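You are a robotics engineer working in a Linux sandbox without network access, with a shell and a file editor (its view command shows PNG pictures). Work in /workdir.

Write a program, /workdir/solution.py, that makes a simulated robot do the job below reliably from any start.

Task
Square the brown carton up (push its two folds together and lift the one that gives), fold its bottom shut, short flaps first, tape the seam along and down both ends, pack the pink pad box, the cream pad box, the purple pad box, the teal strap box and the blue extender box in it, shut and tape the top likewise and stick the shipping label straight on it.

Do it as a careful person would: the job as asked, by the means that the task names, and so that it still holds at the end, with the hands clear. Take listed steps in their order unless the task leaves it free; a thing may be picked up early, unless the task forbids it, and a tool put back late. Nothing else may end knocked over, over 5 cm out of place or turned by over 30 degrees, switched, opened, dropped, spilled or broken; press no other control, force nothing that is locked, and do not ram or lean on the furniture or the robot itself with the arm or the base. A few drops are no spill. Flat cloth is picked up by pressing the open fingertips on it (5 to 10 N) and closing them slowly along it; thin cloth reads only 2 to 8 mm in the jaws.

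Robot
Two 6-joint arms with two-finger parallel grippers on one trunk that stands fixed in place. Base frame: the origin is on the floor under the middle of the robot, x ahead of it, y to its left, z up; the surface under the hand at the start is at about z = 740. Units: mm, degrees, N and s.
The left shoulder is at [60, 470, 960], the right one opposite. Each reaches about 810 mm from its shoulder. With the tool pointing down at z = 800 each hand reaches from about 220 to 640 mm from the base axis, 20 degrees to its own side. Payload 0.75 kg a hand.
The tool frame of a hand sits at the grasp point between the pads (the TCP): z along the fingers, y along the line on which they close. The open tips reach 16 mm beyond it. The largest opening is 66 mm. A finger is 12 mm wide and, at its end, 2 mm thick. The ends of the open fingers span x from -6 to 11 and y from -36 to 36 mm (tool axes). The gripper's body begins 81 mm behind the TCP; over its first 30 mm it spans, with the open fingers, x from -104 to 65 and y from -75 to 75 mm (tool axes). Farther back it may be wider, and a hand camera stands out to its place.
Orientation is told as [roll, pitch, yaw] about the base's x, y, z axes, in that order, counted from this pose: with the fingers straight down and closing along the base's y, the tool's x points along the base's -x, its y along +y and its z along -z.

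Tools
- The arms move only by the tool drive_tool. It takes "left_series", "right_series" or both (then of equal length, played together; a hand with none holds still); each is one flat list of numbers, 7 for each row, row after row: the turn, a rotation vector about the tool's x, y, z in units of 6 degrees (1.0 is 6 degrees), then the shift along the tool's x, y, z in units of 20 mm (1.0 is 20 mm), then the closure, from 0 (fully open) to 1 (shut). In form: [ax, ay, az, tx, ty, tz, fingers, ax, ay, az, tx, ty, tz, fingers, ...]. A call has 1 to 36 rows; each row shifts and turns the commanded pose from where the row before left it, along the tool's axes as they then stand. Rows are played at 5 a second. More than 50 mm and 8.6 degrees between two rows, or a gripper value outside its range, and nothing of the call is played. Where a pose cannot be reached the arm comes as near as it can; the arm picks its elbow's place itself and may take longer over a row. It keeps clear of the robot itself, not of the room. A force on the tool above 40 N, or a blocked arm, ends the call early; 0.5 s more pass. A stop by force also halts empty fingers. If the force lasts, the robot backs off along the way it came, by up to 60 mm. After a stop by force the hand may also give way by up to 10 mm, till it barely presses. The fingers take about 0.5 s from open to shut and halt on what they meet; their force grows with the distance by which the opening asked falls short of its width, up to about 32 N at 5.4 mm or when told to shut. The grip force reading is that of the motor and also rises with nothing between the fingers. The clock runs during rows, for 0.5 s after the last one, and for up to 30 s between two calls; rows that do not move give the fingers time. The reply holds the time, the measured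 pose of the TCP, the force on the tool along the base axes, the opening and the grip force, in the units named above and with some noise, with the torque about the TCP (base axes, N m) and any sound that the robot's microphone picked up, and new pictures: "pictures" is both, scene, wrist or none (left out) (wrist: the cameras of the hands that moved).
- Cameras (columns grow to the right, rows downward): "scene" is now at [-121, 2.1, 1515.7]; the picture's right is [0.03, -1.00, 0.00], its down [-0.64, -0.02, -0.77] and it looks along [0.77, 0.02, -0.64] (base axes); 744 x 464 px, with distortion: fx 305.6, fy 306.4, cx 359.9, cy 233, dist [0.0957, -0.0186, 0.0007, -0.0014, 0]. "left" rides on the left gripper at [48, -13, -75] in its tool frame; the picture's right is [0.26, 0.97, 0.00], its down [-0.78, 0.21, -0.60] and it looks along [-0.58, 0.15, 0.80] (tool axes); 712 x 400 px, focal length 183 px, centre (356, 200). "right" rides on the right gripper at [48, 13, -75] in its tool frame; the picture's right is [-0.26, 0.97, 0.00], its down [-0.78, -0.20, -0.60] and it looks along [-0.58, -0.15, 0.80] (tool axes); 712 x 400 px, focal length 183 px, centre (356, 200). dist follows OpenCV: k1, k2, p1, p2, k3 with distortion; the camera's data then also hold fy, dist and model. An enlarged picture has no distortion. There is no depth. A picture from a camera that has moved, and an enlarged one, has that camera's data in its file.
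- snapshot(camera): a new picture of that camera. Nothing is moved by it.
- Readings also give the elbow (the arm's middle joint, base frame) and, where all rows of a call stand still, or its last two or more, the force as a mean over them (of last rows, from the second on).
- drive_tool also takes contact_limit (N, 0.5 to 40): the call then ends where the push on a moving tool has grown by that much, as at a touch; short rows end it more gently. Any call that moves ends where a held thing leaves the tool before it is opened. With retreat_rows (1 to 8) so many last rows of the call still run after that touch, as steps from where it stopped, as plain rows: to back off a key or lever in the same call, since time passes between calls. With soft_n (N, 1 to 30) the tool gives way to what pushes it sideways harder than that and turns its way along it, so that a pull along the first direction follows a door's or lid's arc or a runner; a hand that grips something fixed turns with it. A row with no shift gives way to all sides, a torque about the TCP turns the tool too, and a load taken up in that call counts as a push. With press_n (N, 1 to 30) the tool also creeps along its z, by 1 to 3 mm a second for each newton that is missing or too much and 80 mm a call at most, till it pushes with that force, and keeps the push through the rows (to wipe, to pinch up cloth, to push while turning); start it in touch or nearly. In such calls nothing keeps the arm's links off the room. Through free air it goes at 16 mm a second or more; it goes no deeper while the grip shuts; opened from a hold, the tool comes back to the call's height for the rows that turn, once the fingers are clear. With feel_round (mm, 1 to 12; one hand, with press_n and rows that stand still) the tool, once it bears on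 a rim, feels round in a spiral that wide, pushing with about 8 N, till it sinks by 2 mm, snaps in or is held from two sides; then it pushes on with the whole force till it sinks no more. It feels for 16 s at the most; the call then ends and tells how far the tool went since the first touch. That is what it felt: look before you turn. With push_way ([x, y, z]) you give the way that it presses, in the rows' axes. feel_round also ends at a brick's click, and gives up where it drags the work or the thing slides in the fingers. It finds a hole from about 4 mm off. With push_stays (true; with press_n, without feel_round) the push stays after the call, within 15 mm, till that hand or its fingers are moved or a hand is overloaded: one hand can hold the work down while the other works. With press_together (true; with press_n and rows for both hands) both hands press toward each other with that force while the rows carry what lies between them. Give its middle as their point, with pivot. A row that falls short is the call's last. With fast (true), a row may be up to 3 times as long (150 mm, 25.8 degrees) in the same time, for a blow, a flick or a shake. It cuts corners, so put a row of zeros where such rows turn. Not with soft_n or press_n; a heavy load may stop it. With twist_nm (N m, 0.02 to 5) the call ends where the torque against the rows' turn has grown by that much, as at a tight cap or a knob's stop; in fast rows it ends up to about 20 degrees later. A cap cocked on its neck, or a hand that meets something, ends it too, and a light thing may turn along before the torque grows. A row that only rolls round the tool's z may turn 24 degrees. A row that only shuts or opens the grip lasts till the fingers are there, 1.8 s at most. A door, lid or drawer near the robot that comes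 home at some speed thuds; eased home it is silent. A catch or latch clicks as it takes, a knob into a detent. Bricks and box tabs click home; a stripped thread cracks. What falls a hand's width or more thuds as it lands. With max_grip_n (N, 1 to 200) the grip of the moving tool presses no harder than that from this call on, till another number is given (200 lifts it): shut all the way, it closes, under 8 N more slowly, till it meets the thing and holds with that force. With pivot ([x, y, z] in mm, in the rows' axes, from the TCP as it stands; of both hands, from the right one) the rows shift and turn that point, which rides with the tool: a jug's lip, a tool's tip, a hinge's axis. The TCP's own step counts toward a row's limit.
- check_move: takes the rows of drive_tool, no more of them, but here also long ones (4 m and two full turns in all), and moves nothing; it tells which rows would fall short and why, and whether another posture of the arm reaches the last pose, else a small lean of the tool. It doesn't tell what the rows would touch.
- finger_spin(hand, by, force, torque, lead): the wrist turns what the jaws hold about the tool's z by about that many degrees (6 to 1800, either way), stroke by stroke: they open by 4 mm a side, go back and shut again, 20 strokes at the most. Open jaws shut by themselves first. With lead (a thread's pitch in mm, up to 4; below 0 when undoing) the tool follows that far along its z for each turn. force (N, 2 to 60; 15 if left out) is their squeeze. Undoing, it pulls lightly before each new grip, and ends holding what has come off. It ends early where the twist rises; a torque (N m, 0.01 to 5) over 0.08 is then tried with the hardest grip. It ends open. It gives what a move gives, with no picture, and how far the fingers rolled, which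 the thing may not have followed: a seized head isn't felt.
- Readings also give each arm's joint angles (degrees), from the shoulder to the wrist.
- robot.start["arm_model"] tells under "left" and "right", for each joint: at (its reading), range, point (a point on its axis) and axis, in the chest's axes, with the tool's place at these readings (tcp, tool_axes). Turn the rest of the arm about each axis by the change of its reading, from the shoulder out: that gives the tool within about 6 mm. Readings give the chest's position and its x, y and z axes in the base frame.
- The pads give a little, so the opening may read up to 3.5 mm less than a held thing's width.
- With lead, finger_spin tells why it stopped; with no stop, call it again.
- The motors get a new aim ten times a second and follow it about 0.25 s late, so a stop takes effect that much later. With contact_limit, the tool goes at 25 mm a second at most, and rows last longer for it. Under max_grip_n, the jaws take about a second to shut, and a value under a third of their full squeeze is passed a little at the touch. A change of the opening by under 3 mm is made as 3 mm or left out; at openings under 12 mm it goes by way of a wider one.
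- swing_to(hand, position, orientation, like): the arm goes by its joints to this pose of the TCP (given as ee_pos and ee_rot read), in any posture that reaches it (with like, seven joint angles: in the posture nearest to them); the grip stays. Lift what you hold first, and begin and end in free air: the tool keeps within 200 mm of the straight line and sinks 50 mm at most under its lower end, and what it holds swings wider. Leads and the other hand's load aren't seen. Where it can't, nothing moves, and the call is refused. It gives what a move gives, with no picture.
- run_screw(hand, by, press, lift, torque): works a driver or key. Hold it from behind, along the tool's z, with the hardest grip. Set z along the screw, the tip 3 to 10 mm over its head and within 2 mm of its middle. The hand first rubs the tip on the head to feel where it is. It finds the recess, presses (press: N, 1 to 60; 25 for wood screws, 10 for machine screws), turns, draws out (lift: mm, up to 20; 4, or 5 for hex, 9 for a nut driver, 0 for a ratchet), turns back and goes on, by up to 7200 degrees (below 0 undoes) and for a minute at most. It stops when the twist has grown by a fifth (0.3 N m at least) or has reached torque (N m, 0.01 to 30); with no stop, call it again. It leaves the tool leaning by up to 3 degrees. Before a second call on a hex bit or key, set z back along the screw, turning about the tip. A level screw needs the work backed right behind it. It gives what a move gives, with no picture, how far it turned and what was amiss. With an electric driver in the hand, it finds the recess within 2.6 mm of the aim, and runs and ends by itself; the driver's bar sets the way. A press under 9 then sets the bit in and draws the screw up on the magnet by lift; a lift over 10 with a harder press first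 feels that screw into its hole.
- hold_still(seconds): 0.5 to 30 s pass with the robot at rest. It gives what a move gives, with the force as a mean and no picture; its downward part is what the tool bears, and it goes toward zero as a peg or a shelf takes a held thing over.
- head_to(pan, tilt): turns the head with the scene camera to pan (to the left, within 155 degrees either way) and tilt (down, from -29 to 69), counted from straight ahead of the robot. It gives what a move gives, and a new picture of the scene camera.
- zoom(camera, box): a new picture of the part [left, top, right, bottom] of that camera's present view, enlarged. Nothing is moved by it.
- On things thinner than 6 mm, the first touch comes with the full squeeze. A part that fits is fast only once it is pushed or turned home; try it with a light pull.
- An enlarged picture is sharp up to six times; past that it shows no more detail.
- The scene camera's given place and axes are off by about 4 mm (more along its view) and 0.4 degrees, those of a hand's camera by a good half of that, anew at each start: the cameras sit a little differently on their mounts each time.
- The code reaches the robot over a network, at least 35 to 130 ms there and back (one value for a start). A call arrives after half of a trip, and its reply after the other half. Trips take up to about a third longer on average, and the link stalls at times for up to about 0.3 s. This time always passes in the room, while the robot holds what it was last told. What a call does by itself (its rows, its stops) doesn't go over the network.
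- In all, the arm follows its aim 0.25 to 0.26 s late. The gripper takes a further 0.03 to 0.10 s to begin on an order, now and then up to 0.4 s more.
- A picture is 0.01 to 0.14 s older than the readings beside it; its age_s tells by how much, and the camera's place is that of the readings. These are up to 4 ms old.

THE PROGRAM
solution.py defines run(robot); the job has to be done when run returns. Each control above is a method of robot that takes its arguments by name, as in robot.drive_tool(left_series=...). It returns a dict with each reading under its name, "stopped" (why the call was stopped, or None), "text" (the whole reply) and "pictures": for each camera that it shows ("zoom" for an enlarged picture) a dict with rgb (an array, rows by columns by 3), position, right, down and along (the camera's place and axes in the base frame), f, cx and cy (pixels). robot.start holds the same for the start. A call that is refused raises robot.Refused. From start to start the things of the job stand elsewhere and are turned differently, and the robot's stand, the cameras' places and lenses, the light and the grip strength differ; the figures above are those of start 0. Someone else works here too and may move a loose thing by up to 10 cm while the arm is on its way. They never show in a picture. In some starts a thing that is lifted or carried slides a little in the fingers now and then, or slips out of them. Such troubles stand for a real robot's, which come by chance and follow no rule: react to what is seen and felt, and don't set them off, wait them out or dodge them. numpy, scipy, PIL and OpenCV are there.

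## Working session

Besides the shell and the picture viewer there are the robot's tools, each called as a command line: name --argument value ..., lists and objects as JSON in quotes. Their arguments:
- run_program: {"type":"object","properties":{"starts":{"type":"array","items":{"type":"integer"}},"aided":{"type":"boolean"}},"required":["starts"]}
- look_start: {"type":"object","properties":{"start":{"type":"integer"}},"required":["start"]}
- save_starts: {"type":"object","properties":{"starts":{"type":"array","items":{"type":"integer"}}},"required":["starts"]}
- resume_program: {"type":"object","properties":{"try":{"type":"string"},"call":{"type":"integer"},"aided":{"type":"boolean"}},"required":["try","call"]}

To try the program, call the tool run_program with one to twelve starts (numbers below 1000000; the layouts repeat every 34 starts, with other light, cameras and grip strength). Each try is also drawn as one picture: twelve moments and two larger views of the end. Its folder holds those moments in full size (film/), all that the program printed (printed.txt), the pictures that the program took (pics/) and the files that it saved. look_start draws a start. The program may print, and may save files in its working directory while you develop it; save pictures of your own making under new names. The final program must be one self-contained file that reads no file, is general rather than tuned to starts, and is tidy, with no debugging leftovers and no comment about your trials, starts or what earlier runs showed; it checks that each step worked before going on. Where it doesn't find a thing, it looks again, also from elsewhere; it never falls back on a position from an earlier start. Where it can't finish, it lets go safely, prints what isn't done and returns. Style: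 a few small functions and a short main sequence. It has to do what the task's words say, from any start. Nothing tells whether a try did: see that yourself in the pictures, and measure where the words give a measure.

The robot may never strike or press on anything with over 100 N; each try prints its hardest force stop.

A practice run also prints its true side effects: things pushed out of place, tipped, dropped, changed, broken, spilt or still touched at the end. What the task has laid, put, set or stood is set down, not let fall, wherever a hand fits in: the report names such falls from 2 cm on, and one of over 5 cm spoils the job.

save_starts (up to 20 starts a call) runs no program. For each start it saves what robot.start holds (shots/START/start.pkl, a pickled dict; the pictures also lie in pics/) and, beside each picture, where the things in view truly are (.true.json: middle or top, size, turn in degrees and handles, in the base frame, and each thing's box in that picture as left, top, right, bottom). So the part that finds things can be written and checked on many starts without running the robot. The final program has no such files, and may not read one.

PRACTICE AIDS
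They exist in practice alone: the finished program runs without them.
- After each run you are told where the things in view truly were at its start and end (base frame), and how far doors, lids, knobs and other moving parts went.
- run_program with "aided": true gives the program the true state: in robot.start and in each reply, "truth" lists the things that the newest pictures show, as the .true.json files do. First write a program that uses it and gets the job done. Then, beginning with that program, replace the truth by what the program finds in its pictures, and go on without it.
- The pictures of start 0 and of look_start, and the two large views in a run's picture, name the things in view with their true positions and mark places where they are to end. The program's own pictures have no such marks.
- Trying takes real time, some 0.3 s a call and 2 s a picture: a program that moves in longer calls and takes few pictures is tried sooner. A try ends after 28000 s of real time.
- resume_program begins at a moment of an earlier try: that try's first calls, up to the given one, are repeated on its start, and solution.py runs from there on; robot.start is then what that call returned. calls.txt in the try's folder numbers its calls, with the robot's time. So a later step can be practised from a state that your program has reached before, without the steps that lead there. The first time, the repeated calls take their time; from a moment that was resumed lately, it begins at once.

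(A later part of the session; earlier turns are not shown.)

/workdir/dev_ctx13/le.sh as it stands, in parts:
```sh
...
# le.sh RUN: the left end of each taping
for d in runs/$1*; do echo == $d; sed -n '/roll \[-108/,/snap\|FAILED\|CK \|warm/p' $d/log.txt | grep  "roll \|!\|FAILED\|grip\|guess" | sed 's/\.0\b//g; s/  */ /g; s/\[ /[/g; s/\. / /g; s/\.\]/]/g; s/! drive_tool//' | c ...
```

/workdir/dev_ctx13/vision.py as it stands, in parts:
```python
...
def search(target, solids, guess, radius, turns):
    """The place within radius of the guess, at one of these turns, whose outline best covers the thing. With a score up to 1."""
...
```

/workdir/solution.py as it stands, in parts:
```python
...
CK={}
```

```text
truly, at the start (base frame, mm): pink pad box middle [565.0, 173.0, 767.0], turned 2.0 degrees; brown carton inside top [425.0, -165.0, 828.0], turned -90.0 degrees; cream pad box middle [420.0, 173.0, 767.0], turned -3.0 degrees; purple pad box middle [610.0, 87.0, 767.0], turned 0.0 degrees; teal strap box middle [487.0, 87.0, 764.0], turned 3.0 degrees; blue extender box middle [375.0, 87.0, 764.0], turned -4.0 degrees; shipping label middle [704.0, -375.0, 815.0], turned -90.0 degrees; brown carton front bottom flap middle [376.0, -165.0, 742.0], turned to 0.0 degrees (shut 90.0, open 0.0); brown carton left bottom flap middle [380.0, -130.0, 749.0], turned to 0.0 degrees (shut 90.0, open 0.0); brown carton back bottom flap middle [376.0, -335.0, 752.0], turned to 0.0 degrees (shut 90.0, open 0.0); brown carton left wall middle [470.0, -130.0, 749.0], turned to 2.0 degrees (shut 90.0, open 0.0); brown carton back wall middle [470.0, -335.0, 752.0], turned to 178.0 degrees (shut 90.0, open 0.0); brown carton left top flap middle [560.0, -130.0, 749.0],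 turned to 0.0 degrees (shut 90.0, open 0.0); brown carton front top flap middle [564.0, -165.0, 742.0], turned to 0.0 degrees (shut 90.0, open 0.0); brown carton back top flap middle [564.0, -335.0, 752.0], turned to 0.0 degrees (shut 90.0, open 0.0); goods board middle [495.0, 130.0, 744.0], turned -90.0 degrees
truly, at the end (base frame, mm): brown carton middle [475.0, -208.0, 792.0], turned -78.0 degrees; shipping label middle [349.0, -231.0, 845.0], turned 11.0 degrees; brown carton back top flap middle [346.0, -229.0, 843.0], turned to 90.1 degrees (shut 90.0, open 0.0); brown carton right top flap middle [407.0, -299.0, 839.0], turned to 89.9 degrees (shut 90.0, open 0.0); brown carton back wall middle [304.0, -238.0, 792.0], turned to 88.1 degrees (shut 90.0, open 0.0); brown carton right wall middle [414.0, -342.0, 792.0], turned to 91.9 degrees (shut 90.0, open 0.0); brown carton front top flap middle [432.0, -217.0, 843.0], turned to 90.1 degrees (shut 90.0, open 0.0); brown carton left top flap middle [371.0, -146.0, 839.0], turned to 89.9 degrees (shut 90.0, open 0.0)
truly, parts that move: brown carton front bottom flap turns from 90 (shut) to 0 (open) degrees: 0 at the start, 0 to 90.3 on the way, 90 at the end; brown carton left bottom flap turns from 90 (shut) to 0 (open) degrees: 0 at the start, 0 to 95.3 on the way, 89.7 at the end; brown carton back bottom flap turns from 90 (shut) to 0 (open) degrees: 0 at the start, 0 to 90.3 on the way, 90 at the end; brown carton left wall turns from 90 (shut) to 0 (open) degrees: 2 at the start, 2 to 135 on the way, 91.9 at the end; brown carton back wall turns from 90 (shut) to 0 (open) degrees: 178 at the start, 45 to 178 on the way, 88.1 at the end; brown carton left top flap turns from 90 (shut) to 0 (open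) degrees: 0 at the start, -4.8 to 94.2 on the way, 89.9 at the end; brown carton front top flap turns from 90 (shut) to 0 (open) degrees: 0 at the start, -0.9 to 90.3 on the way, 90.1 at the end; brown carton back top flap turns from 90 (shut) to 0 (open) degrees: 0 at the start, -0.4 to 90.3 on the way, 90.1 at the end
pack: a finger has landed on the purple box

start 66: the program ran to its end; ended at 1444 s after 1000 calls; force stops 1, the hardest at 40 N; side effects: none; picture: runs/094_start66/film.png
truly, at the start (base frame, mm): pink pad box middle [515.0, 173.0, 767.0], turned 2.0 degrees; brown carton inside top [392.0, -140.0, 828.0], turned -114.0 degrees; cream pad box middle [370.0, 173.0, 767.0], turned -3.0 degrees; purple pad box middle [560.0, 87.0, 767.0], turned 0.0 degrees; teal strap box middle [437.0, 87.0, 764.0], turned 3.0 degrees; blue extender box middle [325.0, 87.0, 764.0], turned -4.0 degrees; shipping label middle [698.0, -383.0, 815.0], turned -75.0 degrees; brown carton back wall middle [362.0, -313.0, 752.0], turned to 178.0 degrees (shut 90.0, open 0.0); brown carton back bottom flap middle [277.0, -275.0, 752.0], turned to 0.0 degrees (shut 90.0, open 0.0); brown carton front bottom flap middle [347.0, -120.0, 742.0], turned to 0.0 degrees (shut 90.0, open 0.0); brown carton left wall middle [447.0, -127.0, 749.0], turned to 2.0 degrees (shut 90.0, open 0.0); brown carton left bottom flap middle [365.0, -90.0, 749.0], turned to 0.0 degrees (shut 90.0, open 0.0); goods board middle [445.0, 130.0, 744.0], turned -90.0 degrees; brown carton back top flap middle [448.0, -352.0, 752.0], turned to 0.0 degrees (shut 90.0, open 0.0); brown carton front top flap middle [518.0, -197.0, 742.0], turned to 0.0 degrees (shut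 90.0, open 0.0); brown carton left top flap middle [529.0, -164.0, 749.0], turned to 0.0 degrees (shut 90.0, open 0.0)
truly, at the end (base frame, mm): brown carton middle [477.0, -192.0, 792.0], turned -76.0 degrees; shipping label middle [351.0, -220.0, 845.0], turned 14.0 degrees; brown carton back top flap middle [350.0, -222.0, 843.0], turned to 90.1 degrees (shut 90.0, open 0.0); brown carton right top flap middle [411.0, -289.0, 839.0], turned to 89.9 degrees (shut 90.0, open 0.0); brown carton back wall middle [308.0, -233.0, 792.0], turned to 89.8 degrees (shut 90.0, open 0.0); brown carton right wall middle [421.0, -331.0, 792.0], turned to 90.2 degrees (shut 90.0, open 0.0); brown carton front top flap middle [435.0, -202.0, 843.0], turned to 90.2 degrees (shut 90.0, open 0.0); brown carton left top flap middle [373.0, -136.0, 839.0], turned to 89.9 degrees (shut 90.0, open 0.0); red tape gun middle [444.0, -554.0, 769.0], turned 9.0 degrees
truly, parts that move: brown carton back wall turns from 90 (shut) to 0 (open) degrees: 178 at the start, 45 to 178 on the way, 89.8 at the end; brown carton back bottom flap turns from 90 (shut) to 0 (open) degrees: 0 at the start, 0 to 90.3 on the way, 90 at the end; brown carton front bottom flap turns from 90 (shut) to 0 (open) degrees: 0 at the start, -0.1 to 90.3 on the way, 90 at the end; brown carton left wall turns from 90 (shut) to 0 (open) degrees: 2 at the start, 2 to 135 on the way, 90.2 at the end; brown carton left bottom flap turns from 90 (shut) to 0 (open) degrees: 0 at the start, 0 to 95.6 on the way, 89.7 at the end; brown carton back top flap turns from 90 (shut) to 0 (open) degrees: 0 at the start, -0.5 to 90.3 on the way, 90.1 at the end; brown carton front top flap turns from 90 (shut) to 0 (open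) degrees: 0 at the start, -0.4 to 90.3 on the way, 90.2 at the end; brown carton left top flap turns from 90 (shut) to 0 (open) degrees: 0 at the start, -0.7 to 96.3 on the way, 89.9 at the end
close: a move was cut short: stopped in row 1 (right hand): the force on the tool passed its limit at 40 N (the readings are from after the stop); the commanded pose is now the measured one

start 67: the program ran to its end; ended at 1477 s after 972 calls; force stops 0; side effects: none; picture: runs/094_start67/film.png
truly, at the start (base frame, mm): brown carton middle [470.0, -115.0, 742.0], turned -90.0 degrees; pink pad box middle [466.0, 74.0, 767.0], turned -166.0 degrees; brown carton inside top [425.0, -115.0, 828.0], turned -90.0 degrees; cream pad box middle [608.0, 104.0, 767.0], turned -171.0 degrees; purple pad box middle [405.0, 149.0, 767.0], turned -168.0 degrees; teal strap box middle [525.0, 175.0, 764.0], turned -165.0 degrees; blue extender box middle [635.0, 198.0, 764.0], turned -172.0 degrees; shipping label middle [704.0, -325.0, 815.0], turned -90.0 degrees; goods board middle [526.0, 131.0, 744.0], turned 102.0 degrees; brown carton back bottom flap middle [376.0, -285.0, 752.0], turned to 0.0 degrees (shut 90.0, open 0.0); brown carton front bottom flap middle [376.0, -115.0, 742.0], turned to 0.0 degrees (shut 90.0, open 0.0); brown carton left bottom flap middle [380.0, -80.0, 749.0], turned to 0.0 degrees (shut 90.0, open 0.0); brown carton back wall middle [470.0, -285.0, 752.0], turned to 178.0 degrees (shut 90.0, open 0.0); brown carton left wall middle [470.0, -80.0, 749.0], turned to 2.0 degrees (shut 90.0, open 0.0); brown carton back top flap middle [564.0, -285.0, 752.0], turned to 0.0 degrees (shut 90.0, open 0.0); brown carton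 front top flap middle [564.0, -115.0, 742.0], turned to 0.0 degrees (shut 90.0, open 0.0)
truly, at the end (base frame, mm): brown carton middle [481.0, -184.0, 792.0], turned -74.0 degrees; shipping label middle [355.0, -216.0, 845.0], turned 16.0 degrees; brown carton back top flap middle [355.0, -215.0, 843.0], turned to 89.9 degrees (shut 90.0, open 0.0); brown carton right top flap middle [421.0, -281.0, 839.0], turned to 89.9 degrees (shut 90.0, open 0.0); brown carton back wall middle [313.0, -227.0, 792.0], turned to 88.0 degrees (shut 90.0, open 0.0); brown carton right wall middle [432.0, -323.0, 792.0], turned to 92.0 degrees (shut 90.0, open 0.0); brown carton front top flap middle [440.0, -196.0, 843.0], turned to 90.1 degrees (shut 90.0, open 0.0); brown carton left top flap middle [374.0, -131.0, 839.0], turned to 89.8 degrees (shut 90.0, open 0.0)
truly, parts that move: brown carton back bottom flap turns from 90 (shut) to 0 (open) degrees: 0 at the start, 0 to 90.3 on the way, 90 at the end; brown carton front bottom flap turns from 90 (shut) to 0 (open) degrees: 0 at the start, 0 to 90.3 on the way, 90 at the end; brown carton left bottom flap turns from 90 (shut) to 0 (open) degrees: 0 at the start, 0 to 96.1 on the way, 89.7 at the end; brown carton back wall turns from 90 (shut) to 0 (open) degrees: 178 at the start, 45 to 178 on the way, 88 at the end; brown carton left wall turns from 90 (shut) to 0 (open) degrees: 2 at the start, 2 to 135 on the way, 92 at the end; brown carton back top flap turns from 90 (shut) to 0 (open) degrees: 0 at the start, -0.2 to 90.3 on the way, 89.9 at the end; brown carton front top flap turns from 90 (shut) to 0 (open) degrees: 0 at the start, -0.3 to 90.3 on the way, 90.1 at the end; brown carton left top flap turns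 from 90 (shut) to 0 (open) degrees: 0 at the start, -2.8 to 95.1 on the way, 89.8 at the end
square_up: the carton has not opened
pack: a finger has landed on the purple box

start 62: the program ran to its end; ended at 1695 s after 1199 calls; force stops 13, the hardest at 40 N; side effects: none; picture: runs/094_start62/film.png
truly, at the start (base frame, mm): brown carton middle [420.0, 35.0, 742.0], turned -90.0 degrees; pink pad box middle [515.0, 373.0, 767.0], turned 2.0 degrees; brown carton inside top [375.0, 35.0, 828.0], turned -90.0 degrees; cream pad box middle [370.0, 373.0, 767.0], turned -3.0 degrees; purple pad box middle [560.0, 287.0, 767.0], turned 0.0 degrees; teal strap box middle [437.0, 287.0, 764.0], turned 3.0 degrees; blue extender box middle [325.0, 287.0, 764.0], turned -4.0 degrees; shipping label middle [654.0, -175.0, 815.0], turned -90.0 degrees; brown carton left bottom flap middle [330.0, 70.0, 749.0], turned to 0.0 degrees (shut 90.0, open 0.0); brown carton front bottom flap middle [326.0, 35.0, 742.0], turned to 0.0 degrees (shut 90.0, open 0.0); brown carton back bottom flap middle [326.0, -135.0, 752.0], turned to 0.0 degrees (shut 90.0, open 0.0); brown carton left wall middle [420.0, 70.0, 749.0], turned to 2.0 degrees (shut 90.0, open 0.0); goods board middle [445.0, 330.0, 744.0], turned -90.0 degrees; brown carton back wall middle [420.0, -135.0, 752.0], turned to 178.0 degrees (shut 90.0, open 0.0); brown carton left top flap middle [510.0, 70.0, 749.0], turned to 0.0 degrees (shut 90.0, open 0.0); brown carton front top flap middle [514.0, 35.0, 742.0], turned to 0.0 degrees (shut 90.0, open 0.0)
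truly, at the end (base frame, mm): brown carton middle [465.0, -131.0, 792.0], turned -71.0 degrees; blue extender box middle [312.0, -80.0, 801.0], turned 19.0 degrees; shipping label middle [654.0, -175.0, 815.0], turned -90.0 degrees; brown carton right top flap middle [409.0, -233.0, 839.0], turned to 90.0 degrees (shut 90.0, open 0.0); brown carton back top flap middle [342.0, -173.0, 843.0], turned to 90.2 degrees (shut 90.0, open 0.0); brown carton back wall middle [301.0, -187.0, 792.0], turned to 90.0 degrees (shut 90.0, open 0.0); brown carton right wall middle [423.0, -274.0, 792.0], turned to 90.0 degrees (shut 90.0, open 0.0); brown carton front top flap middle [425.0, -145.0, 843.0], turned to 90.2 degrees (shut 90.0, open 0.0); goods board middle [445.0, 330.0, 744.0], turned -90.0 degrees; brown carton left top flap middle [358.0, -84.0, 839.0], turned to 90.0 degrees (shut 90.0, open 0.0)
truly, parts that move: brown carton left bottom flap turns from 90 (shut) to 0 (open) degrees: 0 at the start, 0 to 96.6 on the way, 89.7 at the end; brown carton front bottom flap turns from 90 (shut) to 0 (open) degrees: 0 at the start, 0 to 90.3 on the way, 90 at the end; brown carton back bottom flap turns from 90 (shut) to 0 (open) degrees: 0 at the start, 0 to 90.3 on the way, 90 at the end; brown carton left wall turns from 90 (shut) to 0 (open) degrees: 2 at the start, 2 to 96.1 on the way, 90 at the end; brown carton back wall turns from 90 (shut) to 0 (open) degrees: 178 at the start, 45 to 178 on the way, 90 at the end; brown carton left top flap turns from 90 (shut) to 0 (open) degrees: 0 at the start, -0.8 to 93.3 on the way, 90 at the end; brown carton front top flap turns from 90 (shut) to 0 (open) degrees: 0 at the start, -10.2 to 90.3 on the way, 90.2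 at the end; brown carton right bottom flap turns from 90 (shut) to 0 (open) degrees: -0 at the start, -0 to 100.6 on the way, 89.7 at the end
square_up: the carton does not stay square
close: a move was cut short: stopped in row 3 (right hand): the force on the tool passed its limit at 40 N (the readings are from after the stop); the commanded pose is now the measured one
tape_seam: a move was cut short: stopped in row 9 (right hand): the force on the tool passed its limit at 40 N (the readings are from after the stop); the commanded pose is now the measured one
tape_seam: the tape gun was not found
tape_seam: the tape gun was not found
close: tape_seam did not work
tape_seam: the tape gun was not found
tape_seam: the tape gun was not found
tape_seam: the tape gun was not found
close: tape_seam did not work
tape_seam: the tape gun was not found
tape_seam: the tape gun was not found
tape_seam: the tape gun was not found
close: tape_seam did not work
tape_seam: the tape gun was not found
tape_seam: the tape gun was not found
tape_seam: the tape gun was not found
close: tape_seam did not work
EXC Failed('close did not work')

start 65: the program ran to its end; ended at 916 s after 675 calls; force stops 0; side effects: none; picture: runs/094_start65/film.png
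truly, at the start (base frame, mm): brown carton middle [423.0, -13.0, 742.0], turned -83.0 degrees; pink pad box middle [515.0, 273.0, 767.0], turned 2.0 degrees; brown carton inside top [379.0, -19.0, 828.0], turned -83.0 degrees; cream pad box middle [370.0, 273.0, 767.0], turned -3.0 degrees; purple pad box middle [560.0, 187.0, 767.0], turned 0.0 degrees; teal strap box middle [437.0, 187.0, 764.0], turned 3.0 degrees; blue extender box middle [325.0, 187.0, 764.0], turned -4.0 degrees; shipping label middle [695.0, -305.0, 815.0], turned -86.0 degrees; goods board middle [445.0, 230.0, 744.0], turned -90.0 degrees; brown carton back bottom flap middle [351.0, -193.0, 752.0], turned to 0.0 degrees (shut 90.0, open 0.0); brown carton front bottom flap middle [330.0, -25.0, 742.0], turned to 0.0 degrees (shut 90.0, open 0.0); brown carton left bottom flap middle [330.0, 11.0, 749.0], turned to 0.0 degrees (shut 90.0, open 0.0); brown carton back wall middle [444.0, -182.0, 752.0], turned to 178.0 degrees (shut 90.0, open 0.0); brown carton left wall middle [419.0, 22.0, 749.0], turned to 2.0 degrees (shut 90.0, open 0.0); brown carton left top flap middle [508.0, 33.0, 749.0], turned to 0.0 degrees (shut 90.0, open 0.0); brown carton back top flap middle [538.0, -170.0, 752.0], turned to 0.0 degrees (shut 90.0, open 0.0)
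truly, at the end (base frame, mm): brown carton middle [313.0, -192.0, 876.0], turned -71.0 degrees; pink pad box middle [515.0, 273.0, 767.0], turned 2.0 degrees; brown carton inside top [395.0, -165.0, 921.0], turned -71.0 degrees; cream pad box middle [370.0, 273.0, 767.0], turned -3.0 degrees; purple pad box middle [560.0, 187.0, 767.0], turned 0.0 degrees; teal strap box middle [437.0, 187.0, 764.0], turned 3.0 degrees; blue extender box middle [325.0, 187.0, 764.0], turned -4.0 degrees; shipping label middle [695.0, -305.0, 815.0], turned -86.0 degrees; brown carton front bottom flap middle [354.0, -179.0, 927.0], turned to 90.3 degrees (shut 90.0, open 0.0); brown carton right bottom flap middle [419.0, -238.0, 923.0], turned to 90.0 degrees (shut 90.0, open 0.0); brown carton right wall middle [434.0, -278.0, 876.0], turned to 90.9 degrees (shut 90.0, open 0.0); brown carton back bottom flap middle [436.0, -148.0, 927.0], turned to 90.3 degrees (shut 90.0, open 0.0); brown carton left bottom flap middle [370.0, -88.0, 923.0], turned to 90.0 degrees (shut 90.0, open 0.0); brown carton front top flap middle [314.0, -192.0, 783.0], turned to 1.5 degrees (shut 90.0, open 0.0); brown carton right top flap middle [434.0, -278.0, 787.0], turned to 0.1 degrees (shut 90.0, open 0.0); brown carton back wall middle [476.0, -134.0, 876.0], turned to 89.1 degrees (shut 90.0, open 0.0)
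truly, parts that move: brown carton back bottom flap turns from 90 (shut) to 0 (open) degrees: 0 at the start, 0 to 90.3 on the way, 90.3 at the end; brown carton front bottom flap turns from 90 (shut) to 0 (open) degrees: 0 at the start, 0 to 90.3 on the way, 90.3 at the end; brown carton left bottom flap turns from 90 (shut) to 0 (open) degrees: 0 at the start, 0 to 93.7 on the way, 90 at the end; brown carton back wall turns from 90 (shut) to 0 (open) degrees: 178 at the start, 45 to 178 on the way, 89.1 at the end; brown carton left wall turns from 90 (shut) to 0 (open) degrees: 2 at the start, 2 to 135 on the way, 90.9 at the end; brown carton left top flap turns from 90 (shut) to 0 (open) degrees: 0 at the start, 0 to 0 on the way, 0 at the end; brown carton back top flap turns from 90 (shut) to 0 (open) degrees: 0 at the start, -0.8 to 1.1 on the way, 1 at the end; brown carton front top flap turns from 90 (shut) to 0 (open) degrees: 0 at the start, 0 to 5.6 on the way, 1.5 at the end
close: the tape does not stick all along
close: the tape gun is not in the hand
tape_seam: the tape gun has been moved
tape_seam: the tape gun has been moved
tape_seam: the tape gun has been moved
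close: tape_seam did not work
tape_seam: the tape gun has been moved
tape_seam: the tape gun has been moved
tape_seam: the tape gun has been moved
close: tape_seam did not work
tape_seam: the tape gun has been moved
tape_seam: the tape gun has been moved
tape_seam: the tape gun has been moved
close: tape_seam did not work
EXC Failed('close did not work')

start 36: the program ran to its end; ended at 1348 s after 998 calls; force stops 1, the hardest at 42 N; side effects: none; picture: runs/094_start36/film.png
truly, at the start (base frame, mm): brown carton middle [398.0, -154.0, 742.0], turned -100.0 degrees; pink pad box middle [493.0, 170.0, 767.0], turned 2.0 degrees; brown carton inside top [354.0, -146.0, 828.0], turned -100.0 degrees; cream pad box middle [348.0, 169.0, 767.0], turned -3.0 degrees; purple pad box middle [538.0, 84.0, 767.0], turned 0.0 degrees; teal strap box middle [415.0, 83.0, 764.0], turned 3.0 degrees; blue extender box middle [303.0, 83.0, 764.0], turned -4.0 degrees; shipping label middle [582.0, -370.0, 815.0], turned -97.0 degrees; brown carton left wall middle [405.0, -119.0, 749.0], turned to 2.0 degrees (shut 90.0, open 0.0); brown carton back wall middle [368.0, -321.0, 752.0], turned to 178.0 degrees (shut 90.0, open 0.0); brown carton front bottom flap middle [306.0, -137.0, 742.0], turned to 0.0 degrees (shut 90.0, open 0.0); brown carton left bottom flap middle [316.0, -103.0, 749.0], turned to 0.0 degrees (shut 90.0, open 0.0); brown carton back bottom flap middle [276.0, -304.0, 752.0], turned to 0.0 degrees (shut 90.0, open 0.0); brown carton front top flap middle [491.0, -171.0, 742.0], turned to 0.0 degrees (shut 90.0, open 0.0); goods board middle [423.0, 126.0, 744.0], turned -90.0 degrees; brown carton left top flap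 middle [493.0, -135.0, 749.0], turned to 0.0 degrees (shut 90.0, open 0.0)
truly, at the end (base frame, mm): brown carton middle [266.0, -243.0, 876.0], turned -82.0 degrees; pink pad box middle [493.0, 170.0, 767.0], turned 2.0 degrees; brown carton inside top [352.0, -230.0, 921.0], turned -82.0 degrees; cream pad box middle [348.0, 169.0, 767.0], turned -3.0 degrees; purple pad box middle [538.0, 84.0, 767.0], turned 0.0 degrees; teal strap box middle [415.0, 83.0, 764.0], turned 3.0 degrees; blue extender box middle [302.0, 85.0, 764.0], turned -2.0 degrees; shipping label middle [582.0, -370.0, 815.0], turned -97.0 degrees; brown carton right bottom flap middle [363.0, -307.0, 923.0], turned to 89.9 degrees (shut 90.0, open 0.0); brown carton front bottom flap middle [309.0, -236.0, 927.0], turned to 90.1 degrees (shut 90.0, open 0.0); brown carton right wall middle [370.0, -349.0, 876.0], turned to 90.8 degrees (shut 90.0, open 0.0); brown carton back bottom flap middle [395.0, -221.0, 927.0], turned to 90.2 degrees (shut 90.0, open 0.0); brown carton left bottom flap middle [341.0, -151.0, 923.0], turned to 89.9 degrees (shut 90.0, open 0.0); brown carton right top flap middle [369.0, -349.0, 787.0], turned to 0.0 degrees (shut 90.0, open 0.0); brown carton front top flap middle [267.0, -242.0, 783.0], turned to 0.8 degrees (shut 90.0, open 0.0); brown carton back wall middle [438.0, -215.0, 876.0], turned to 89.2 degrees (shut 90.0, open 0.0)
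truly, parts that move: brown carton left wall turns from 90 (shut) to 0 (open) degrees: 2 at the start, 2 to 135 on the way, 90.8 at the end; brown carton back wall turns from 90 (shut) to 0 (open) degrees: 178 at the start, 45 to 178 on the way, 89.2 at the end; brown carton front bottom flap turns from 90 (shut) to 0 (open) degrees: 0 at the start, -0.1 to 90.3 on the way, 90.1 at the end; brown carton left bottom flap turns from 90 (shut) to 0 (open) degrees: 0 at the start, 0 to 97.1 on the way, 89.9 at the end; brown carton back bottom flap turns from 90 (shut) to 0 (open) degrees: 0 at the start, 0 to 90.3 on the way, 90.2 at the end; brown carton front top flap turns from 90 (shut) to 0 (open) degrees: 0 at the start, 0 to 4 on the way, 0.8 at the end; brown carton left top flap turns from 90 (shut) to 0 (open) degrees: 0 at the start, 0 to 0 on the way, 0 at the end; brown carton back top flap turns from 90 (shut) to 0 (open) degrees: 0 at the start, -1 to 0.8 on the way, 0.7 at the end
square_up: a move was cut short: stopped in row 1 (right hand): the force on the tool passed its limit at 42 N (the readings are from after the stop); the commanded pose is now the measured one
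square_up: the carton has not opened
close: the tape does not stick all along
close: the tape does not stick all along
close: the tape does not stick all along
close: the tape does not stick all along
close: the tape does not stick all along
EXC Failed('close did not work')

start 41: the program ran to its end; ended at 1282 s after 856 calls; force stops 0; side effects: pink pad box was let fall 3 cm into its place; cream pad box was let fall 2 cm into its place; purple pad box was let fall 2 cm into its place; picture: runs/094_start41/film.png
truly, at the start (base frame, mm): brown carton middle [419.0, -148.0, 742.0], turned -81.0 degrees; pink pad box middle [538.0, 214.0, 767.0], turned 22.0 degrees; brown carton inside top [375.0, -155.0, 828.0], turned -81.0 degrees; cream pad box middle [402.0, 165.0, 767.0], turned 17.0 degrees; purple pad box middle [610.0, 148.0, 767.0], turned 20.0 degrees; teal strap box middle [494.0, 107.0, 764.0], turned 23.0 degrees; blue extender box middle [389.0, 69.0, 764.0], turned 16.0 degrees; shipping label middle [661.0, -323.0, 815.0], turned -85.0 degrees; brown carton left bottom flap middle [325.0, -127.0, 749.0], turned to 0.0 degrees (shut 90.0, open 0.0); brown carton front bottom flap middle [326.0, -163.0, 742.0], turned to 0.0 degrees (shut 90.0, open 0.0); brown carton left wall middle [413.0, -114.0, 749.0], turned to 2.0 degrees (shut 90.0, open 0.0); brown carton back bottom flap middle [352.0, -331.0, 752.0], turned to 0.0 degrees (shut 90.0, open 0.0); brown carton back wall middle [445.0, -316.0, 752.0], turned to 178.0 degrees (shut 90.0, open 0.0); goods board middle [487.0, 150.0, 744.0], turned -70.0 degrees; brown carton left top flap middle [502.0, -100.0, 749.0], turned to 0.0 degrees (shut 90.0,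 open 0.0); brown carton front top flap middle [511.0, -134.0, 742.0], turned to 0.0 degrees (shut 90.0, open 0.0)
truly, at the end (base frame, mm): brown carton middle [439.0, -268.0, 792.0], turned -56.0 degrees; shipping label middle [332.0, -337.0, 845.0], turned 34.0 degrees; brown carton back top flap middle [329.0, -338.0, 843.0], turned to 90.0 degrees (shut 90.0, open 0.0); brown carton left top flap middle [322.0, -250.0, 839.0], turned to 89.8 degrees (shut 90.0, open 0.0); brown carton back wall middle [294.0, -362.0, 792.0], turned to 89.1 degrees (shut 90.0, open 0.0); brown carton right top flap middle [411.0, -380.0, 839.0], turned to 89.8 degrees (shut 90.0, open 0.0); brown carton front top flap middle [403.0, -292.0, 843.0], turned to 90.1 degrees (shut 90.0, open 0.0); brown carton left wall middle [298.0, -214.0, 792.0], turned to 90.9 degrees (shut 90.0, open 0.0); brown carton right wall middle [434.0, -416.0, 792.0], turned to 90.9 degrees (shut 90.0, open 0.0); red tape gun middle [442.0, -552.0, 769.0], turned -3.0 degrees
truly, parts that move: brown carton left bottom flap turns from 90 (shut) to 0 (open) degrees: 0 at the start, 0 to 97.3 on the way, 89.7 at the end; brown carton front bottom flap turns from 90 (shut) to 0 (open) degrees: 0 at the start, 0 to 90.3 on the way, 90 at the end; brown carton left wall turns from 90 (shut) to 0 (open) degrees: 2 at the start, 2 to 135 on the way, 90.9 at the end; brown carton back bottom flap turns from 90 (shut) to 0 (open) degrees: 0 at the start, 0 to 90.3 on the way, 90 at the end; brown carton back wall turns from 90 (shut) to 0 (open) degrees: 178 at the start, 45 to 178 on the way, 89.1 at the end; brown carton left top flap turns from 90 (shut) to 0 (open) degrees: 0 at the start, 0 to 97.3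 on the way, 89.8 at the end; brown carton front top flap turns from 90 (shut) to 0 (open) degrees: 0 at the start, -0.5 to 90.3 on the way, 90.1 at the end; brown carton back top flap turns from 90 (shut) to 0 (open) degrees: 0 at the start, -0.5 to 90.3 on the way, 90 at the end
pack: a finger has landed on the purple box

start 35: the program ran to its end; ended at 660 s after 498 calls; force stops 0; side effects: none; picture: runs/094_start35/film.png
truly, at the start (base frame, mm): brown carton middle [406.0, 25.0, 742.0], turned -87.0 degrees; pink pad box middle [510.0, 334.0, 767.0], turned 0.0 degrees; brown carton inside top [361.0, 23.0, 828.0], turned -87.0 degrees; cream pad box middle [365.0, 339.0, 767.0], turned -5.0 degrees; purple pad box middle [553.0, 247.0, 767.0], turned -2.0 degrees; teal strap box middle [430.0, 251.0, 764.0], turned 1.0 degrees; blue extender box middle [318.0, 254.0, 764.0], turned -6.0 degrees; shipping label middle [678.0, -259.0, 815.0], turned -103.0 degrees; goods board middle [439.0, 293.0, 744.0], turned -92.0 degrees; brown carton back bottom flap middle [322.0, -150.0, 752.0], turned to 0.0 degrees (shut 90.0, open 0.0); brown carton front bottom flap middle [312.0, 20.0, 742.0], turned to 0.0 degrees (shut 90.0, open 0.0); brown carton left bottom flap middle [314.0, 55.0, 749.0], turned to 0.0 degrees (shut 90.0, open 0.0); brown carton back wall middle [415.0, -144.0, 752.0], turned to 178.0 degrees (shut 90.0, open 0.0); brown carton left wall middle [404.0, 60.0, 749.0], turned to 2.0 degrees (shut 90.0, open 0.0); brown carton back top flap middle [509.0, -139.0, 752.0], turned to 0.0 degrees (shut 90.0, open 0.0); brown carton front top flap middle [499.0, 30.0, 742.0], turned to 0.0 degrees (shut 90.0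, open 0.0)
truly, at the end (base frame, mm): brown carton middle [465.0, -125.0, 792.0], turned -65.0 degrees; pink pad box middle [299.0, 48.0, 759.0], turned 20.0 degrees; cream pad box middle [365.0, 340.0, 767.0], turned -4.0 degrees; purple pad box middle [553.0, 250.0, 767.0], turned -1.0 degrees; teal strap box middle [430.0, 252.0, 764.0], turned 2.0 degrees; blue extender box middle [318.0, 255.0, 764.0], turned -5.0 degrees; shipping label middle [678.0, -259.0, 815.0], turned -103.0 degrees; brown carton back top flap middle [307.0, -194.0, 886.0], turned to 1.2 degrees (shut 90.0, open 0.0); brown carton right top flap middle [438.0, -270.0, 882.0], turned to 0.1 degrees (shut 90.0, open 0.0); brown carton back wall middle [306.0, -195.0, 792.0], turned to 88.4 degrees (shut 90.0, open 0.0); brown carton right wall middle [437.0, -270.0, 792.0], turned to 91.6 degrees (shut 90.0, open 0.0); brown carton front top flap middle [465.0, -125.0, 886.0], turned to 0.4 degrees (shut 90.0, open 0.0); brown carton left top flap middle [333.0, -50.0, 882.0], turned to 0.8 degrees (shut 90.0, open 0.0); goods board middle [439.0, 295.0, 744.0], turned -91.0 degrees; brown carton right bottom flap middle [420.0, -230.0, 746.0], turned to 89.8 degrees (shut 90.0, open 0.0); red tape gun middle [446.0, -571.0, 769.0], turned 5.0 degrees
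truly, parts that move: brown carton back bottom flap turns from 90 (shut) to 0 (open) degrees: 0 at the start, 0 to 90.3 on the way, 90.1 at the end; brown carton front bottom flap turns from 90 (shut) to 0 (open) degrees: 0 at the start, 0 to 90.3 on the way, 90.1 at the end; brown carton left bottom flap turns from 90 (shut) to 0 (open) degrees: 0 at the start, 0 to 97.5 on the way, 89.8 at the end; brown carton back wall turns from 90 (shut) to 0 (open) degrees: 178 at the start, 45 to 178 on the way, 88.4 at the end; brown carton left wall turns from 90 (shut) to 0 (open) degrees: 2 at the start, 2 to 135 on the way, 91.6 at the end; brown carton back top flap turns from 90 (shut) to 0 (open) degrees: 0 at the start, -0.2 to 2.6 on the way, 1.2 at the end; brown carton front top flap turns from 90 (shut) to 0 (open) degrees: 0 at the start, -0.3 to 5.4 on the way, 0.4 at the end; brown carton left top flap turns from 90 (shut) to 0 (open) degrees: 0 at the start, 0 to 1.1 on the way, 0.8 at the end
pack: the pink has been moved
pack: the pink has been moved
pack: the pink has been moved
pack: the pink has been moved
pack: the pink has been moved
EXC Failed('pack did not work')

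start 55: the program ran to its end; ended at 2199 s after 1609 calls; force stops 0; side effects: none; picture: runs/094_start55/film.png
truly, at the start (base frame, mm): pink pad box middle [385.0, 27.0, 767.0], turned 177.0 degrees; brown carton inside top [391.0, -189.0, 828.0], turned -81.0 degrees; cream pad box middle [530.0, 13.0, 767.0], turned 172.0 degrees; purple pad box middle [349.0, 117.0, 767.0], turned 175.0 degrees; teal strap box middle [471.0, 105.0, 764.0], turned 178.0 degrees; blue extender box middle [582.0, 95.0, 764.0], turned 171.0 degrees; shipping label middle [702.0, -352.0, 815.0], turned -114.0 degrees; brown carton left bottom flap middle [341.0, -161.0, 749.0], turned to 0.0 degrees (shut 90.0, open 0.0); brown carton front bottom flap middle [342.0, -197.0, 742.0], turned to 0.0 degrees (shut 90.0, open 0.0); brown carton left wall middle [429.0, -147.0, 749.0], turned to 2.0 degrees (shut 90.0, open 0.0); brown carton back bottom flap middle [369.0, -365.0, 752.0], turned to 0.0 degrees (shut 90.0, open 0.0); brown carton left top flap middle [518.0, -133.0, 749.0], turned to 0.0 degrees (shut 90.0, open 0.0); goods board middle [459.0, 63.0, 744.0], turned 85.0 degrees; brown carton front top flap middle [528.0, -167.0, 742.0], turned to 0.0 degrees (shut 90.0, open 0.0); brown carton back wall middle [462.0, -350.0, 752.0], turned to 178.0 degrees (shut 90.0, open 0.0); brown carton back top flap middle [554.0, -335.0, 752.0], turned to 0.0 degrees (shut 90.0, open 0.0)
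truly, at the end (base frame, mm): brown carton middle [433.0, -251.0, 792.0], turned -75.0 degrees; shipping label middle [702.0, -352.0, 815.0], turned -114.0 degrees; brown carton back top flap middle [305.0, -279.0, 843.0], turned to 89.9 degrees (shut 90.0, open 0.0); brown carton right top flap middle [369.0, -347.0, 839.0], turned to 89.9 degrees (shut 90.0, open 0.0); brown carton back wall middle [264.0, -290.0, 792.0], turned to 88.4 degrees (shut 90.0, open 0.0); brown carton front top flap middle [391.0, -262.0, 843.0], turned to 90.2 degrees (shut 90.0, open 0.0); brown carton right wall middle [379.0, -389.0, 792.0], turned to 91.6 degrees (shut 90.0, open 0.0); brown carton left top flap middle [327.0, -195.0, 839.0], turned to 89.9 degrees (shut 90.0, open 0.0); brown carton left wall middle [318.0, -153.0, 792.0], turned to 91.6 degrees (shut 90.0, open 0.0); brown carton left bottom flap middle [327.0, -195.0, 745.0], turned to 89.7 degrees (shut 90.0, open 0.0); red tape gun middle [450.0, -565.0, 769.0], turned 13.0 degrees
truly, parts that move: brown carton left bottom flap turns from 90 (shut) to 0 (open) degrees: 0 at the start, 0 to 96.8 on the way, 89.7 at the end; brown carton front bottom flap turns from 90 (shut) to 0 (open) degrees: 0 at the start, 0 to 90.3 on the way, 90 at the end; brown carton left wall turns from 90 (shut) to 0 (open) degrees: 2 at the start, 2 to 135 on the way, 91.6 at the end; brown carton back bottom flap turns from 90 (shut) to 0 (open) degrees: 0 at the start, 0 to 90.3 on the way, 90 at the end; brown carton left top flap turns from 90 (shut) to 0 (open) degrees: 0 at the start, -5.1 to 97 on the way, 89.9 at the end; brown carton front top flap turns from 90 (shut) to 0 (open) degrees: 0 at the start, 0 to 90.3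 on the way, 90.2 at the end; brown carton back wall turns from 90 (shut) to 0 (open) degrees: 178 at the start, 45 to 178 on the way, 88.4 at the end; brown carton back top flap turns from 90 (shut) to 0 (open) degrees: 0 at the start, -0.7 to 90.3 on the way, 89.9 at the end
close: the tape does not stick all along
close: the tape does not stick all along
close: the tape does not stick all along
close: the tape does not stick all along
close: the tape does not stick all along
close: the tape does not stick all along
EXC Failed('close did not work')
```

```bash
cd /workdir
cat > dev/tp.sh <<'EOF'
#!/bin/bash
# tp.sh RUN: one line per taping pass
for d in runs/$1*; do echo -n "$(basename $d)"; grep "CK held\|heard\|warm\|FAILED tape\|FAILED close\|roll \[-134\|roll \[105" $d/log.txt | sed "s/.*roll \[-134.*/|/; s/.*roll \[105.*/|/; s/.*heard: \([a-z, ]*\).*/\1/; s/^\(\[[0-9]*\]\) CK held_\([a-z_+]*\).*/@\1\2:/; s/.*warm \([a-z]\)[a-z]* \['\([0-9.]*\)'.*/ \1=\2/; s/.*FAILED \([a-z_]*\) \(.\{14\}\).*/ F(\2)/; s/rip,* */r/g; s/snap/S/g" | tr -d '\n' | sed 's/@/\n   /g' | head -${2:-4}; echo; done
EOF
chmod +x dev/tp.sh; dev/tp.sh 094
```

```text
094_start35
   [192]bottom:rr|rrrrrrrrr|rrS s=1.05 l=1.11 r=1.0
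094_start36
   [271]bottom:r|S, rrrrrrrrr|S s=0.46 l=0.51 r=0.55 F(the tape does )
   [421]bottom+:rrr|rrrrrrrr|S s=1.14 l=0.5 r=1.1 F(the tape does )
   [564]bottom++:r|rrrrrrrrr|S s=1.14 l=0.5 r=1.11 F(the tape does )

094_start37
   [185]bottom:r|rrrrrrrrr|rrS s=1.05 l=1.08 r=1.2
   [803]top:rr|rrrrrrrrr|rrS s=1.06 l=1.07 r=0.99
094_start41
   [176]bottom:rr|rrrrrrrrr|rrS s=1.11 l=0.96 r=1.23
   [692]top:rr|rrrrrrrrr|rrS s=1.0 l=0.93 r=1.01
094_start44
   [187]bottom:r|rrrrrrrrr|rrS s=1.04 l=1.0 r=1.14
   [727]top:rr|rrrrrrrrrr|rrrS s=1.01 l=0.96 r=1.1
094_start49
   [201]bottom:rr|rrrrrrrrrr|rrrS s=1.1 l=1.04 r=1.17
   [680]top:rr|rrrrrrrrr|S s=1.03 l=0.49 r=1.21 F(the tape does )
   [827]top+:rr|rrrrrrrrr|S s=1.02 l=0.49 r=1.19 F(the tape does )

094_start50
   [191]bottom:rr|rrrrrrrrr|rrrS s=1.19 l=1.26 r=1.06
   [769]top:rr|rrrrrrrrrr|rrrS s=1.16 l=1.24 r=1.6
094_start55
   [181]bottom:rr|rrrrrrrrr|S s=1.09 l=0.48 r=1.26 F(the tape does )
   [339]bottom+:rr|rrrrrrrrr|rrS s=1.09 l=1.02 r=1.17
   [825]top:rr|rrrrrrrrr|S s=0.99 l=0.49 r=1.14 F(the tape does )

094_start62
   [232]bottom:rr|rrrrrrrrr|rrS s=1.08 l=1.13 r=1.02 F(a move was cut)
   [803]top:rrr|rrrrrrrrr|SrS F(a move was cut) F(the tape gun w) F(the tape gun w) F(tape_seam did )
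   [988]top+: F(the tape gun w) F(the tape gun w) F(the tape gun w) F(tape_seam did )

094_start65
   [190]bottom:rr|rrrrrrrrrrr|S s=1.13 l=0.48 r=1.04 F(the tape does )
   [349]bottom+:rr|rrrrrrrrrrr|S F(the tape gun i)thud
   [491]bottom++: F(the tape gun h) F(the tape gun h) F(the tape gun h) F(tape_seam did )

094_start66
   [191]bottom:rr|rrrrrrrrr|rrS s=1.14 l=1.08 r=1.21
   [708]top:rr|rrrrrrrrr|rrrS F(a move was cut)
   [831]top+:rr|rrrrrrrrr|rrrS s=1.11 l=1.07 r=1.06
094_start67
   [244]bottom:rr|rrrrrrrrr|rrS s=1.07 l=0.9 r=1.13
   [801]top:rr|rrrrrrrrr|rS s=1.0 l=0.9 r=1.04
```

```bash
cd /workdir && f(){ awk -v a=$2 -v b=$3 '{n=substr($1,2)+0} n>=a&&n<=b' runs/094_start$1/log.txt | sed -n '/roll \[-108/,/snap/p' | grep  "roll \|!\|grip" | sed 's/\.0\b//g; s/  */ /g; s/\[ /[/g; s/\. / /g; s/\.\]/]/g; s/! drive_tool//; s/roll //' | cut -c1-105 | head -$4; }; echo 49; f 49 680 827 12; echo 55; f 55 181 339 12; echo 65; f 65 190 349 10
```

```text
49
[744] [-108 -2 12] w 22.3 l 12 t 0 m [-1 0 -17] true [-117 -1 12] mine [-105 0 15] F 13
[745] [-134 14 25] w 22 l 21 t -3 m [1 2 4] true [-157 -15 6] mine [-136 -4 10] F 17
[746] [-144 2 46] w 22 l 42 t 7 m [-0 0 4] true [-163 -12 -15] mine [-146 -1 -4] F 19
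[748] grip [-1.3 -0.3 -0.3 -2.8 -0.1 -2 ] 0.49 pivot 0.1 O-err [-2.5 -5.2 5 ] w 22 
[749] [-142 -2 47] w 22 l 47 t 10 m [1 -0 1] true [-155 -0 -7] mine [-144 0 -3] F 19
[750] [-126 -4 49] w 22 l 48 t 9 m [1 -1 2] true [-141 -0 -12] mine [-128 3 -7] F 12
[751] [-122 -4 50] w 22.3 l 49 t 8 m [1 -0 0] true [-139 -3 -12] mine [-126 1 -6] F 17
[752] [-118 -4 51] w 22.3 l 49 t 8 m [2 1 -1] true [-139 -5 -13] mine [-125 1 -6] F 15
[753] [-114 -4 53] w 22.8 l 48 t 7 m [4 1 -1] true [-140 -7 -17] mine [-122 -0 -6] F 13
[754] [-142 -2 47] w 22.7 l 44 t 6 m [0 -2 5] true [-160 1 -18] mine [-141 -1 -7] F 11
[755] [-122 -4 50] w 22.7 l 47 t 6 m [0 0 3] true [-142 1 -18] mine [-122 -1 -6] F 9
[756] [-116 -4 52] w 23 l 47 t 6 m [1 1 1] true [-141 1 -20] mine [-119 0 -6] F 6
55
[244] [-108 -2 12] w 22.1 l 12 t -1 m [-5 -1 -16] true [-109 -3 13] mine [-102 0 14] F 13
[245] [-134 14 25] w 21.9 l 23 t -4 m [2 -0 6] true [-148 -11 6] mine [-138 -3 7] F 24
[246] [-144 2 46] w 21.9 l 44 t 7 m [0 -1 5] true [-156 -9 -12] mine [-146 0 -5] F 28
[250] grip [0.6 2.1 -0.7 -0.9 -0.6 -0.5] 0.59 pivot 0.1 O-err [0.9 0.8 5.8] w 21.9 
[251] [-142 -2 47] w 21.9 l 47 t 9 m [3 1 4] true [-150 -1 -9] mine [-144 -2 -6] F 31
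[252] [-126 -4 49] w 22.1 l 47 t 9 m [3 -0 1] true [-140 0 -13] mine [-132 2 -7] F 30
[253] [-122 -4 50] w 22.2 l 47 t 9 m [4 1 -1] true [-139 -0 -11] mine [-130 1 -6] F 11
[254] [-118 -4 51] w 22.5 l 47 t 7 m [3 1 -4] true [-139 -3 -12] mine [-127 0 -4] F 21
[255] [-114 -4 53] w 22.9 l 46 t 6 m [3 -0 -6] true [-140 -8 -15] mine [-123 1 -2] F 18
[256] [-142 -2 47] w 22.9 l 42 t 5 m [1 -1 -5] true [-161 -1 -10] mine [-143 -2 1] F 28
[257] [-122 -4 50] w 22.9 l 46 t 5 m [2 -1 3] true [-142 0 -20] mine [-124 -1 -8] F 30
[258] [-116 -4 52] w 22.9 l 45 t 5 m [3 1 -3] true [-142 -0 -19] mine [-123 1 -4] F 5
65
[257] [-108 -2 12] w 23 l 16 t 2 m [-5 -1 -19] true [-98 0 13] mine [-101 -0 18] F 16
[258]  ['heard: rip']
[258] [-134 14 25] w 22 l 19 t 1 m [1 -0 6] true [-162 -9 -4] mine [-137 -2 7] F 26
[259] [-144 2 46] w 22 l 41 t 12 m [1 1 6] true [-169 -6 -24] mine [-147 -1 -6] F 31
[261] grip [-2.5 -0.4 -0.5 -0.6 -12.4 -1.4] 0.14 pivot 7.6 O-err [-1 -12.9 25.5] w 22 
[261] grip [-3.2 -0.3 -0.3 -0.3 12.7 -1 ] 0.13 pivot -17.2 O-err [1.9 -12.2 -11.2] w 22 
[261] grip [-2.3 -0.5 -0.4 -0.6 -12.5 -1.7] 0.12 pivot 7.7 O-err [-0.9 -12.5 25.8] w 22 
[261] grip [-2.2 -0.5 -0.1 -0.2 17.1 1.3] 0.11 pivot -21.4 O-err [2.3 -14.8 -17.4] w 22 
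[261] grip [-1.6 -0.2 0.1 0 50.8 -1.4] 0.01 pivot -55.2 O-err [-21.3 -8.2 -60.8] w 22 
[262] [-142 -2 47] w 22 l 45 t 15 m [1 -1 9] true [-160 8 -24] mine [-140 0 -10] F 33
```

```bash
cd /workdir && cat > /tmp/a.py <<'EOF'
import re,glob,sys
for d in sorted(glob.glob('/workdir/runs/%s*'%sys.argv[1])):
    L=open(d+'/log.txt').read().split('\n'); on=False; n=0
    for l in L:
        if 'roll [-108' in l: on=True; out=[]; h=''; n+=1; k=0
        if not on: continue
        if 'heard' in l: h=re.search(r"heard: ([a-z, ]*)",l)[1].replace('rip','R').replace('snap','S').replace(', ','')
        m=re.search(r"roll .* l (\S+) t (\S+) .*true \[(.*?)\]",l)
        if m:
            k+=1; T=[int(float(x)) for x in m[3].split()]
            if k in(1,2) or k>3: out.append(f"{T[0]},{T[1]},{T[2]}"+(f"/{m[1]}" if k>3 else '')+h)
            if 'S' in h or len(out)>5:
                on=False
                if n<=3: print(d[-2:],*out)
            h=''
EOF
python3 /tmp/a.py 094
```

```text
35 -110,-5,13 -146,-16,7 -151,-5,-12/47 -139,-3,-16/48 -141,-5,-15/47 -140,-8,-16/47R
36 -109,1,13 -152,-12,3 -155,3,-15/45 -139,3,-15/48 -139,3,-15/47 -140,1,-17/47
36 -141,-8,-51 -148,-11,-59S
36 -108,0,13 -146,-10,3 -149,0,-6/47 -140,-1,-17/48 -139,-1,-18/48 -139,-5,-20/47
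37 -103,-9,13 -143,-21,7 -146,-10,-2/48 -142,-9,-15/47R -139,-11,-22/48R -141,-13,-49/43S
37 -119,-5,12 -152,-16,6 -151,0,-5/48 -143,1,-13/48 -140,0,-12/49 -141,1,-13/48
37 -142,-8,-45 -144,-7,-55 -150,-12,-48/28 -151,-11,-42/21S
41 -108,-3,13 -148,-16,3 -150,-5,-6/47 -140,-4,-15/48 -140,-3,-16/47 -141,-6,-17/47R
41 -114,-6,12 -149,-17,6 -152,-3,-1/46 -139,0,-7/48 -139,0,-6/48 -137,-4,-6/48
44 -112,-6,13 -145,-14,6 -146,-2,-7/47 -142,-1,-18/47 -141,-1,-15/47 -141,-1,-16/47R
44 -115,-4,12 -150,-17,3 -150,-1,-8/47 -138,-1,-12/49 -138,-1,-13/48 -140,1,-13/47
49 -111,-6,13 -153,-17,5 -148,-3,-5/47 -143,-6,-12/47 -142,-11,-10/47 -144,-14,-13/46R
49 -117,-1,12 -157,-15,6 -155,0,-7/47 -141,0,-12/48 -139,-3,-12/49 -139,-5,-13/49
49 -140,-13,-47 -144,-17,-56 -149,-18,-48/28 -152,-18,-42/20S
50 -111,-7,13 -148,-14,8 -147,-5,-9/47 -140,-12,-16/47 -141,-12,-14/46 -140,-12,-12/47R
50 -115,-3,12 -151,-13,8 -148,1,-10/48 -139,-1,-17/49 -140,-3,-15/48R -138,-2,-25/49R
55 -109,-3,13 -148,-11,6 -150,-1,-9/47 -140,0,-13/47 -139,0,-11/47 -139,-3,-12/47
55 -140,-15,-43 -147,-18,-54 -149,-20,-45/26 -155,-21,-40/18 -158,-21,-33/9 139,-6,-32/8
55 -109,-4,13 -145,-11,7 -145,-2,-10/48 -141,-1,-17/48R -140,-3,-27/47 -139,-5,-34/48
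62 -109,-6,14 -145,-12,8 -144,-3,-14/48 -140,-2,-20/48 -140,-6,-18/47 -140,-8,-21/46
62 -129,-13,5 -157,-8,9 -141,-21,-20/37S
65 -98,0,13 -162,-9,-4R -160,8,-24/45 -145,9,-28/47 -140,8,-27/48 -139,5,-30/47
65 -140,-8,-61 -152,-9,-70 -159,-12,-60/25 -164,-13,-52/16 -166,-12,-42/8 142,-6,-35/9S
65 -100,2,13 -150,-9,-3R -149,7,-16/48 -139,12,-19/49 -138,7,-22/48 -140,3,-29/47
66 -109,-5,13 -142,-10,9 -146,-4,-12/48 -138,-2,-18/48 -137,-4,-14/48 -138,-3,-14/48R
66 -112,-7,12 -145,-11,8 -148,-1,-8/47 -138,3,-18/48 -138,1,-16/48 -138,1,-14/48
66 -114,-5,12 -144,-8,9 -145,3,-7/48 -137,3,-17/49 -137,3,-16/49 -138,1,-15/48R
67 -107,-7,13 -145,-14,6 -148,-5,-13/48 -141,-2,-18/48 -142,-2,-18/47 -141,-3,-16/47R
67 -115,-3,12 -150,-14,5 -153,6,-8/47 -141,0,-14/49 -139,-1,-14/49 -140,-1,-14/49
67 -142,-2,-45 -142,-9,-56 -147,-8,-49/29 -151,-9,-45/21S
```

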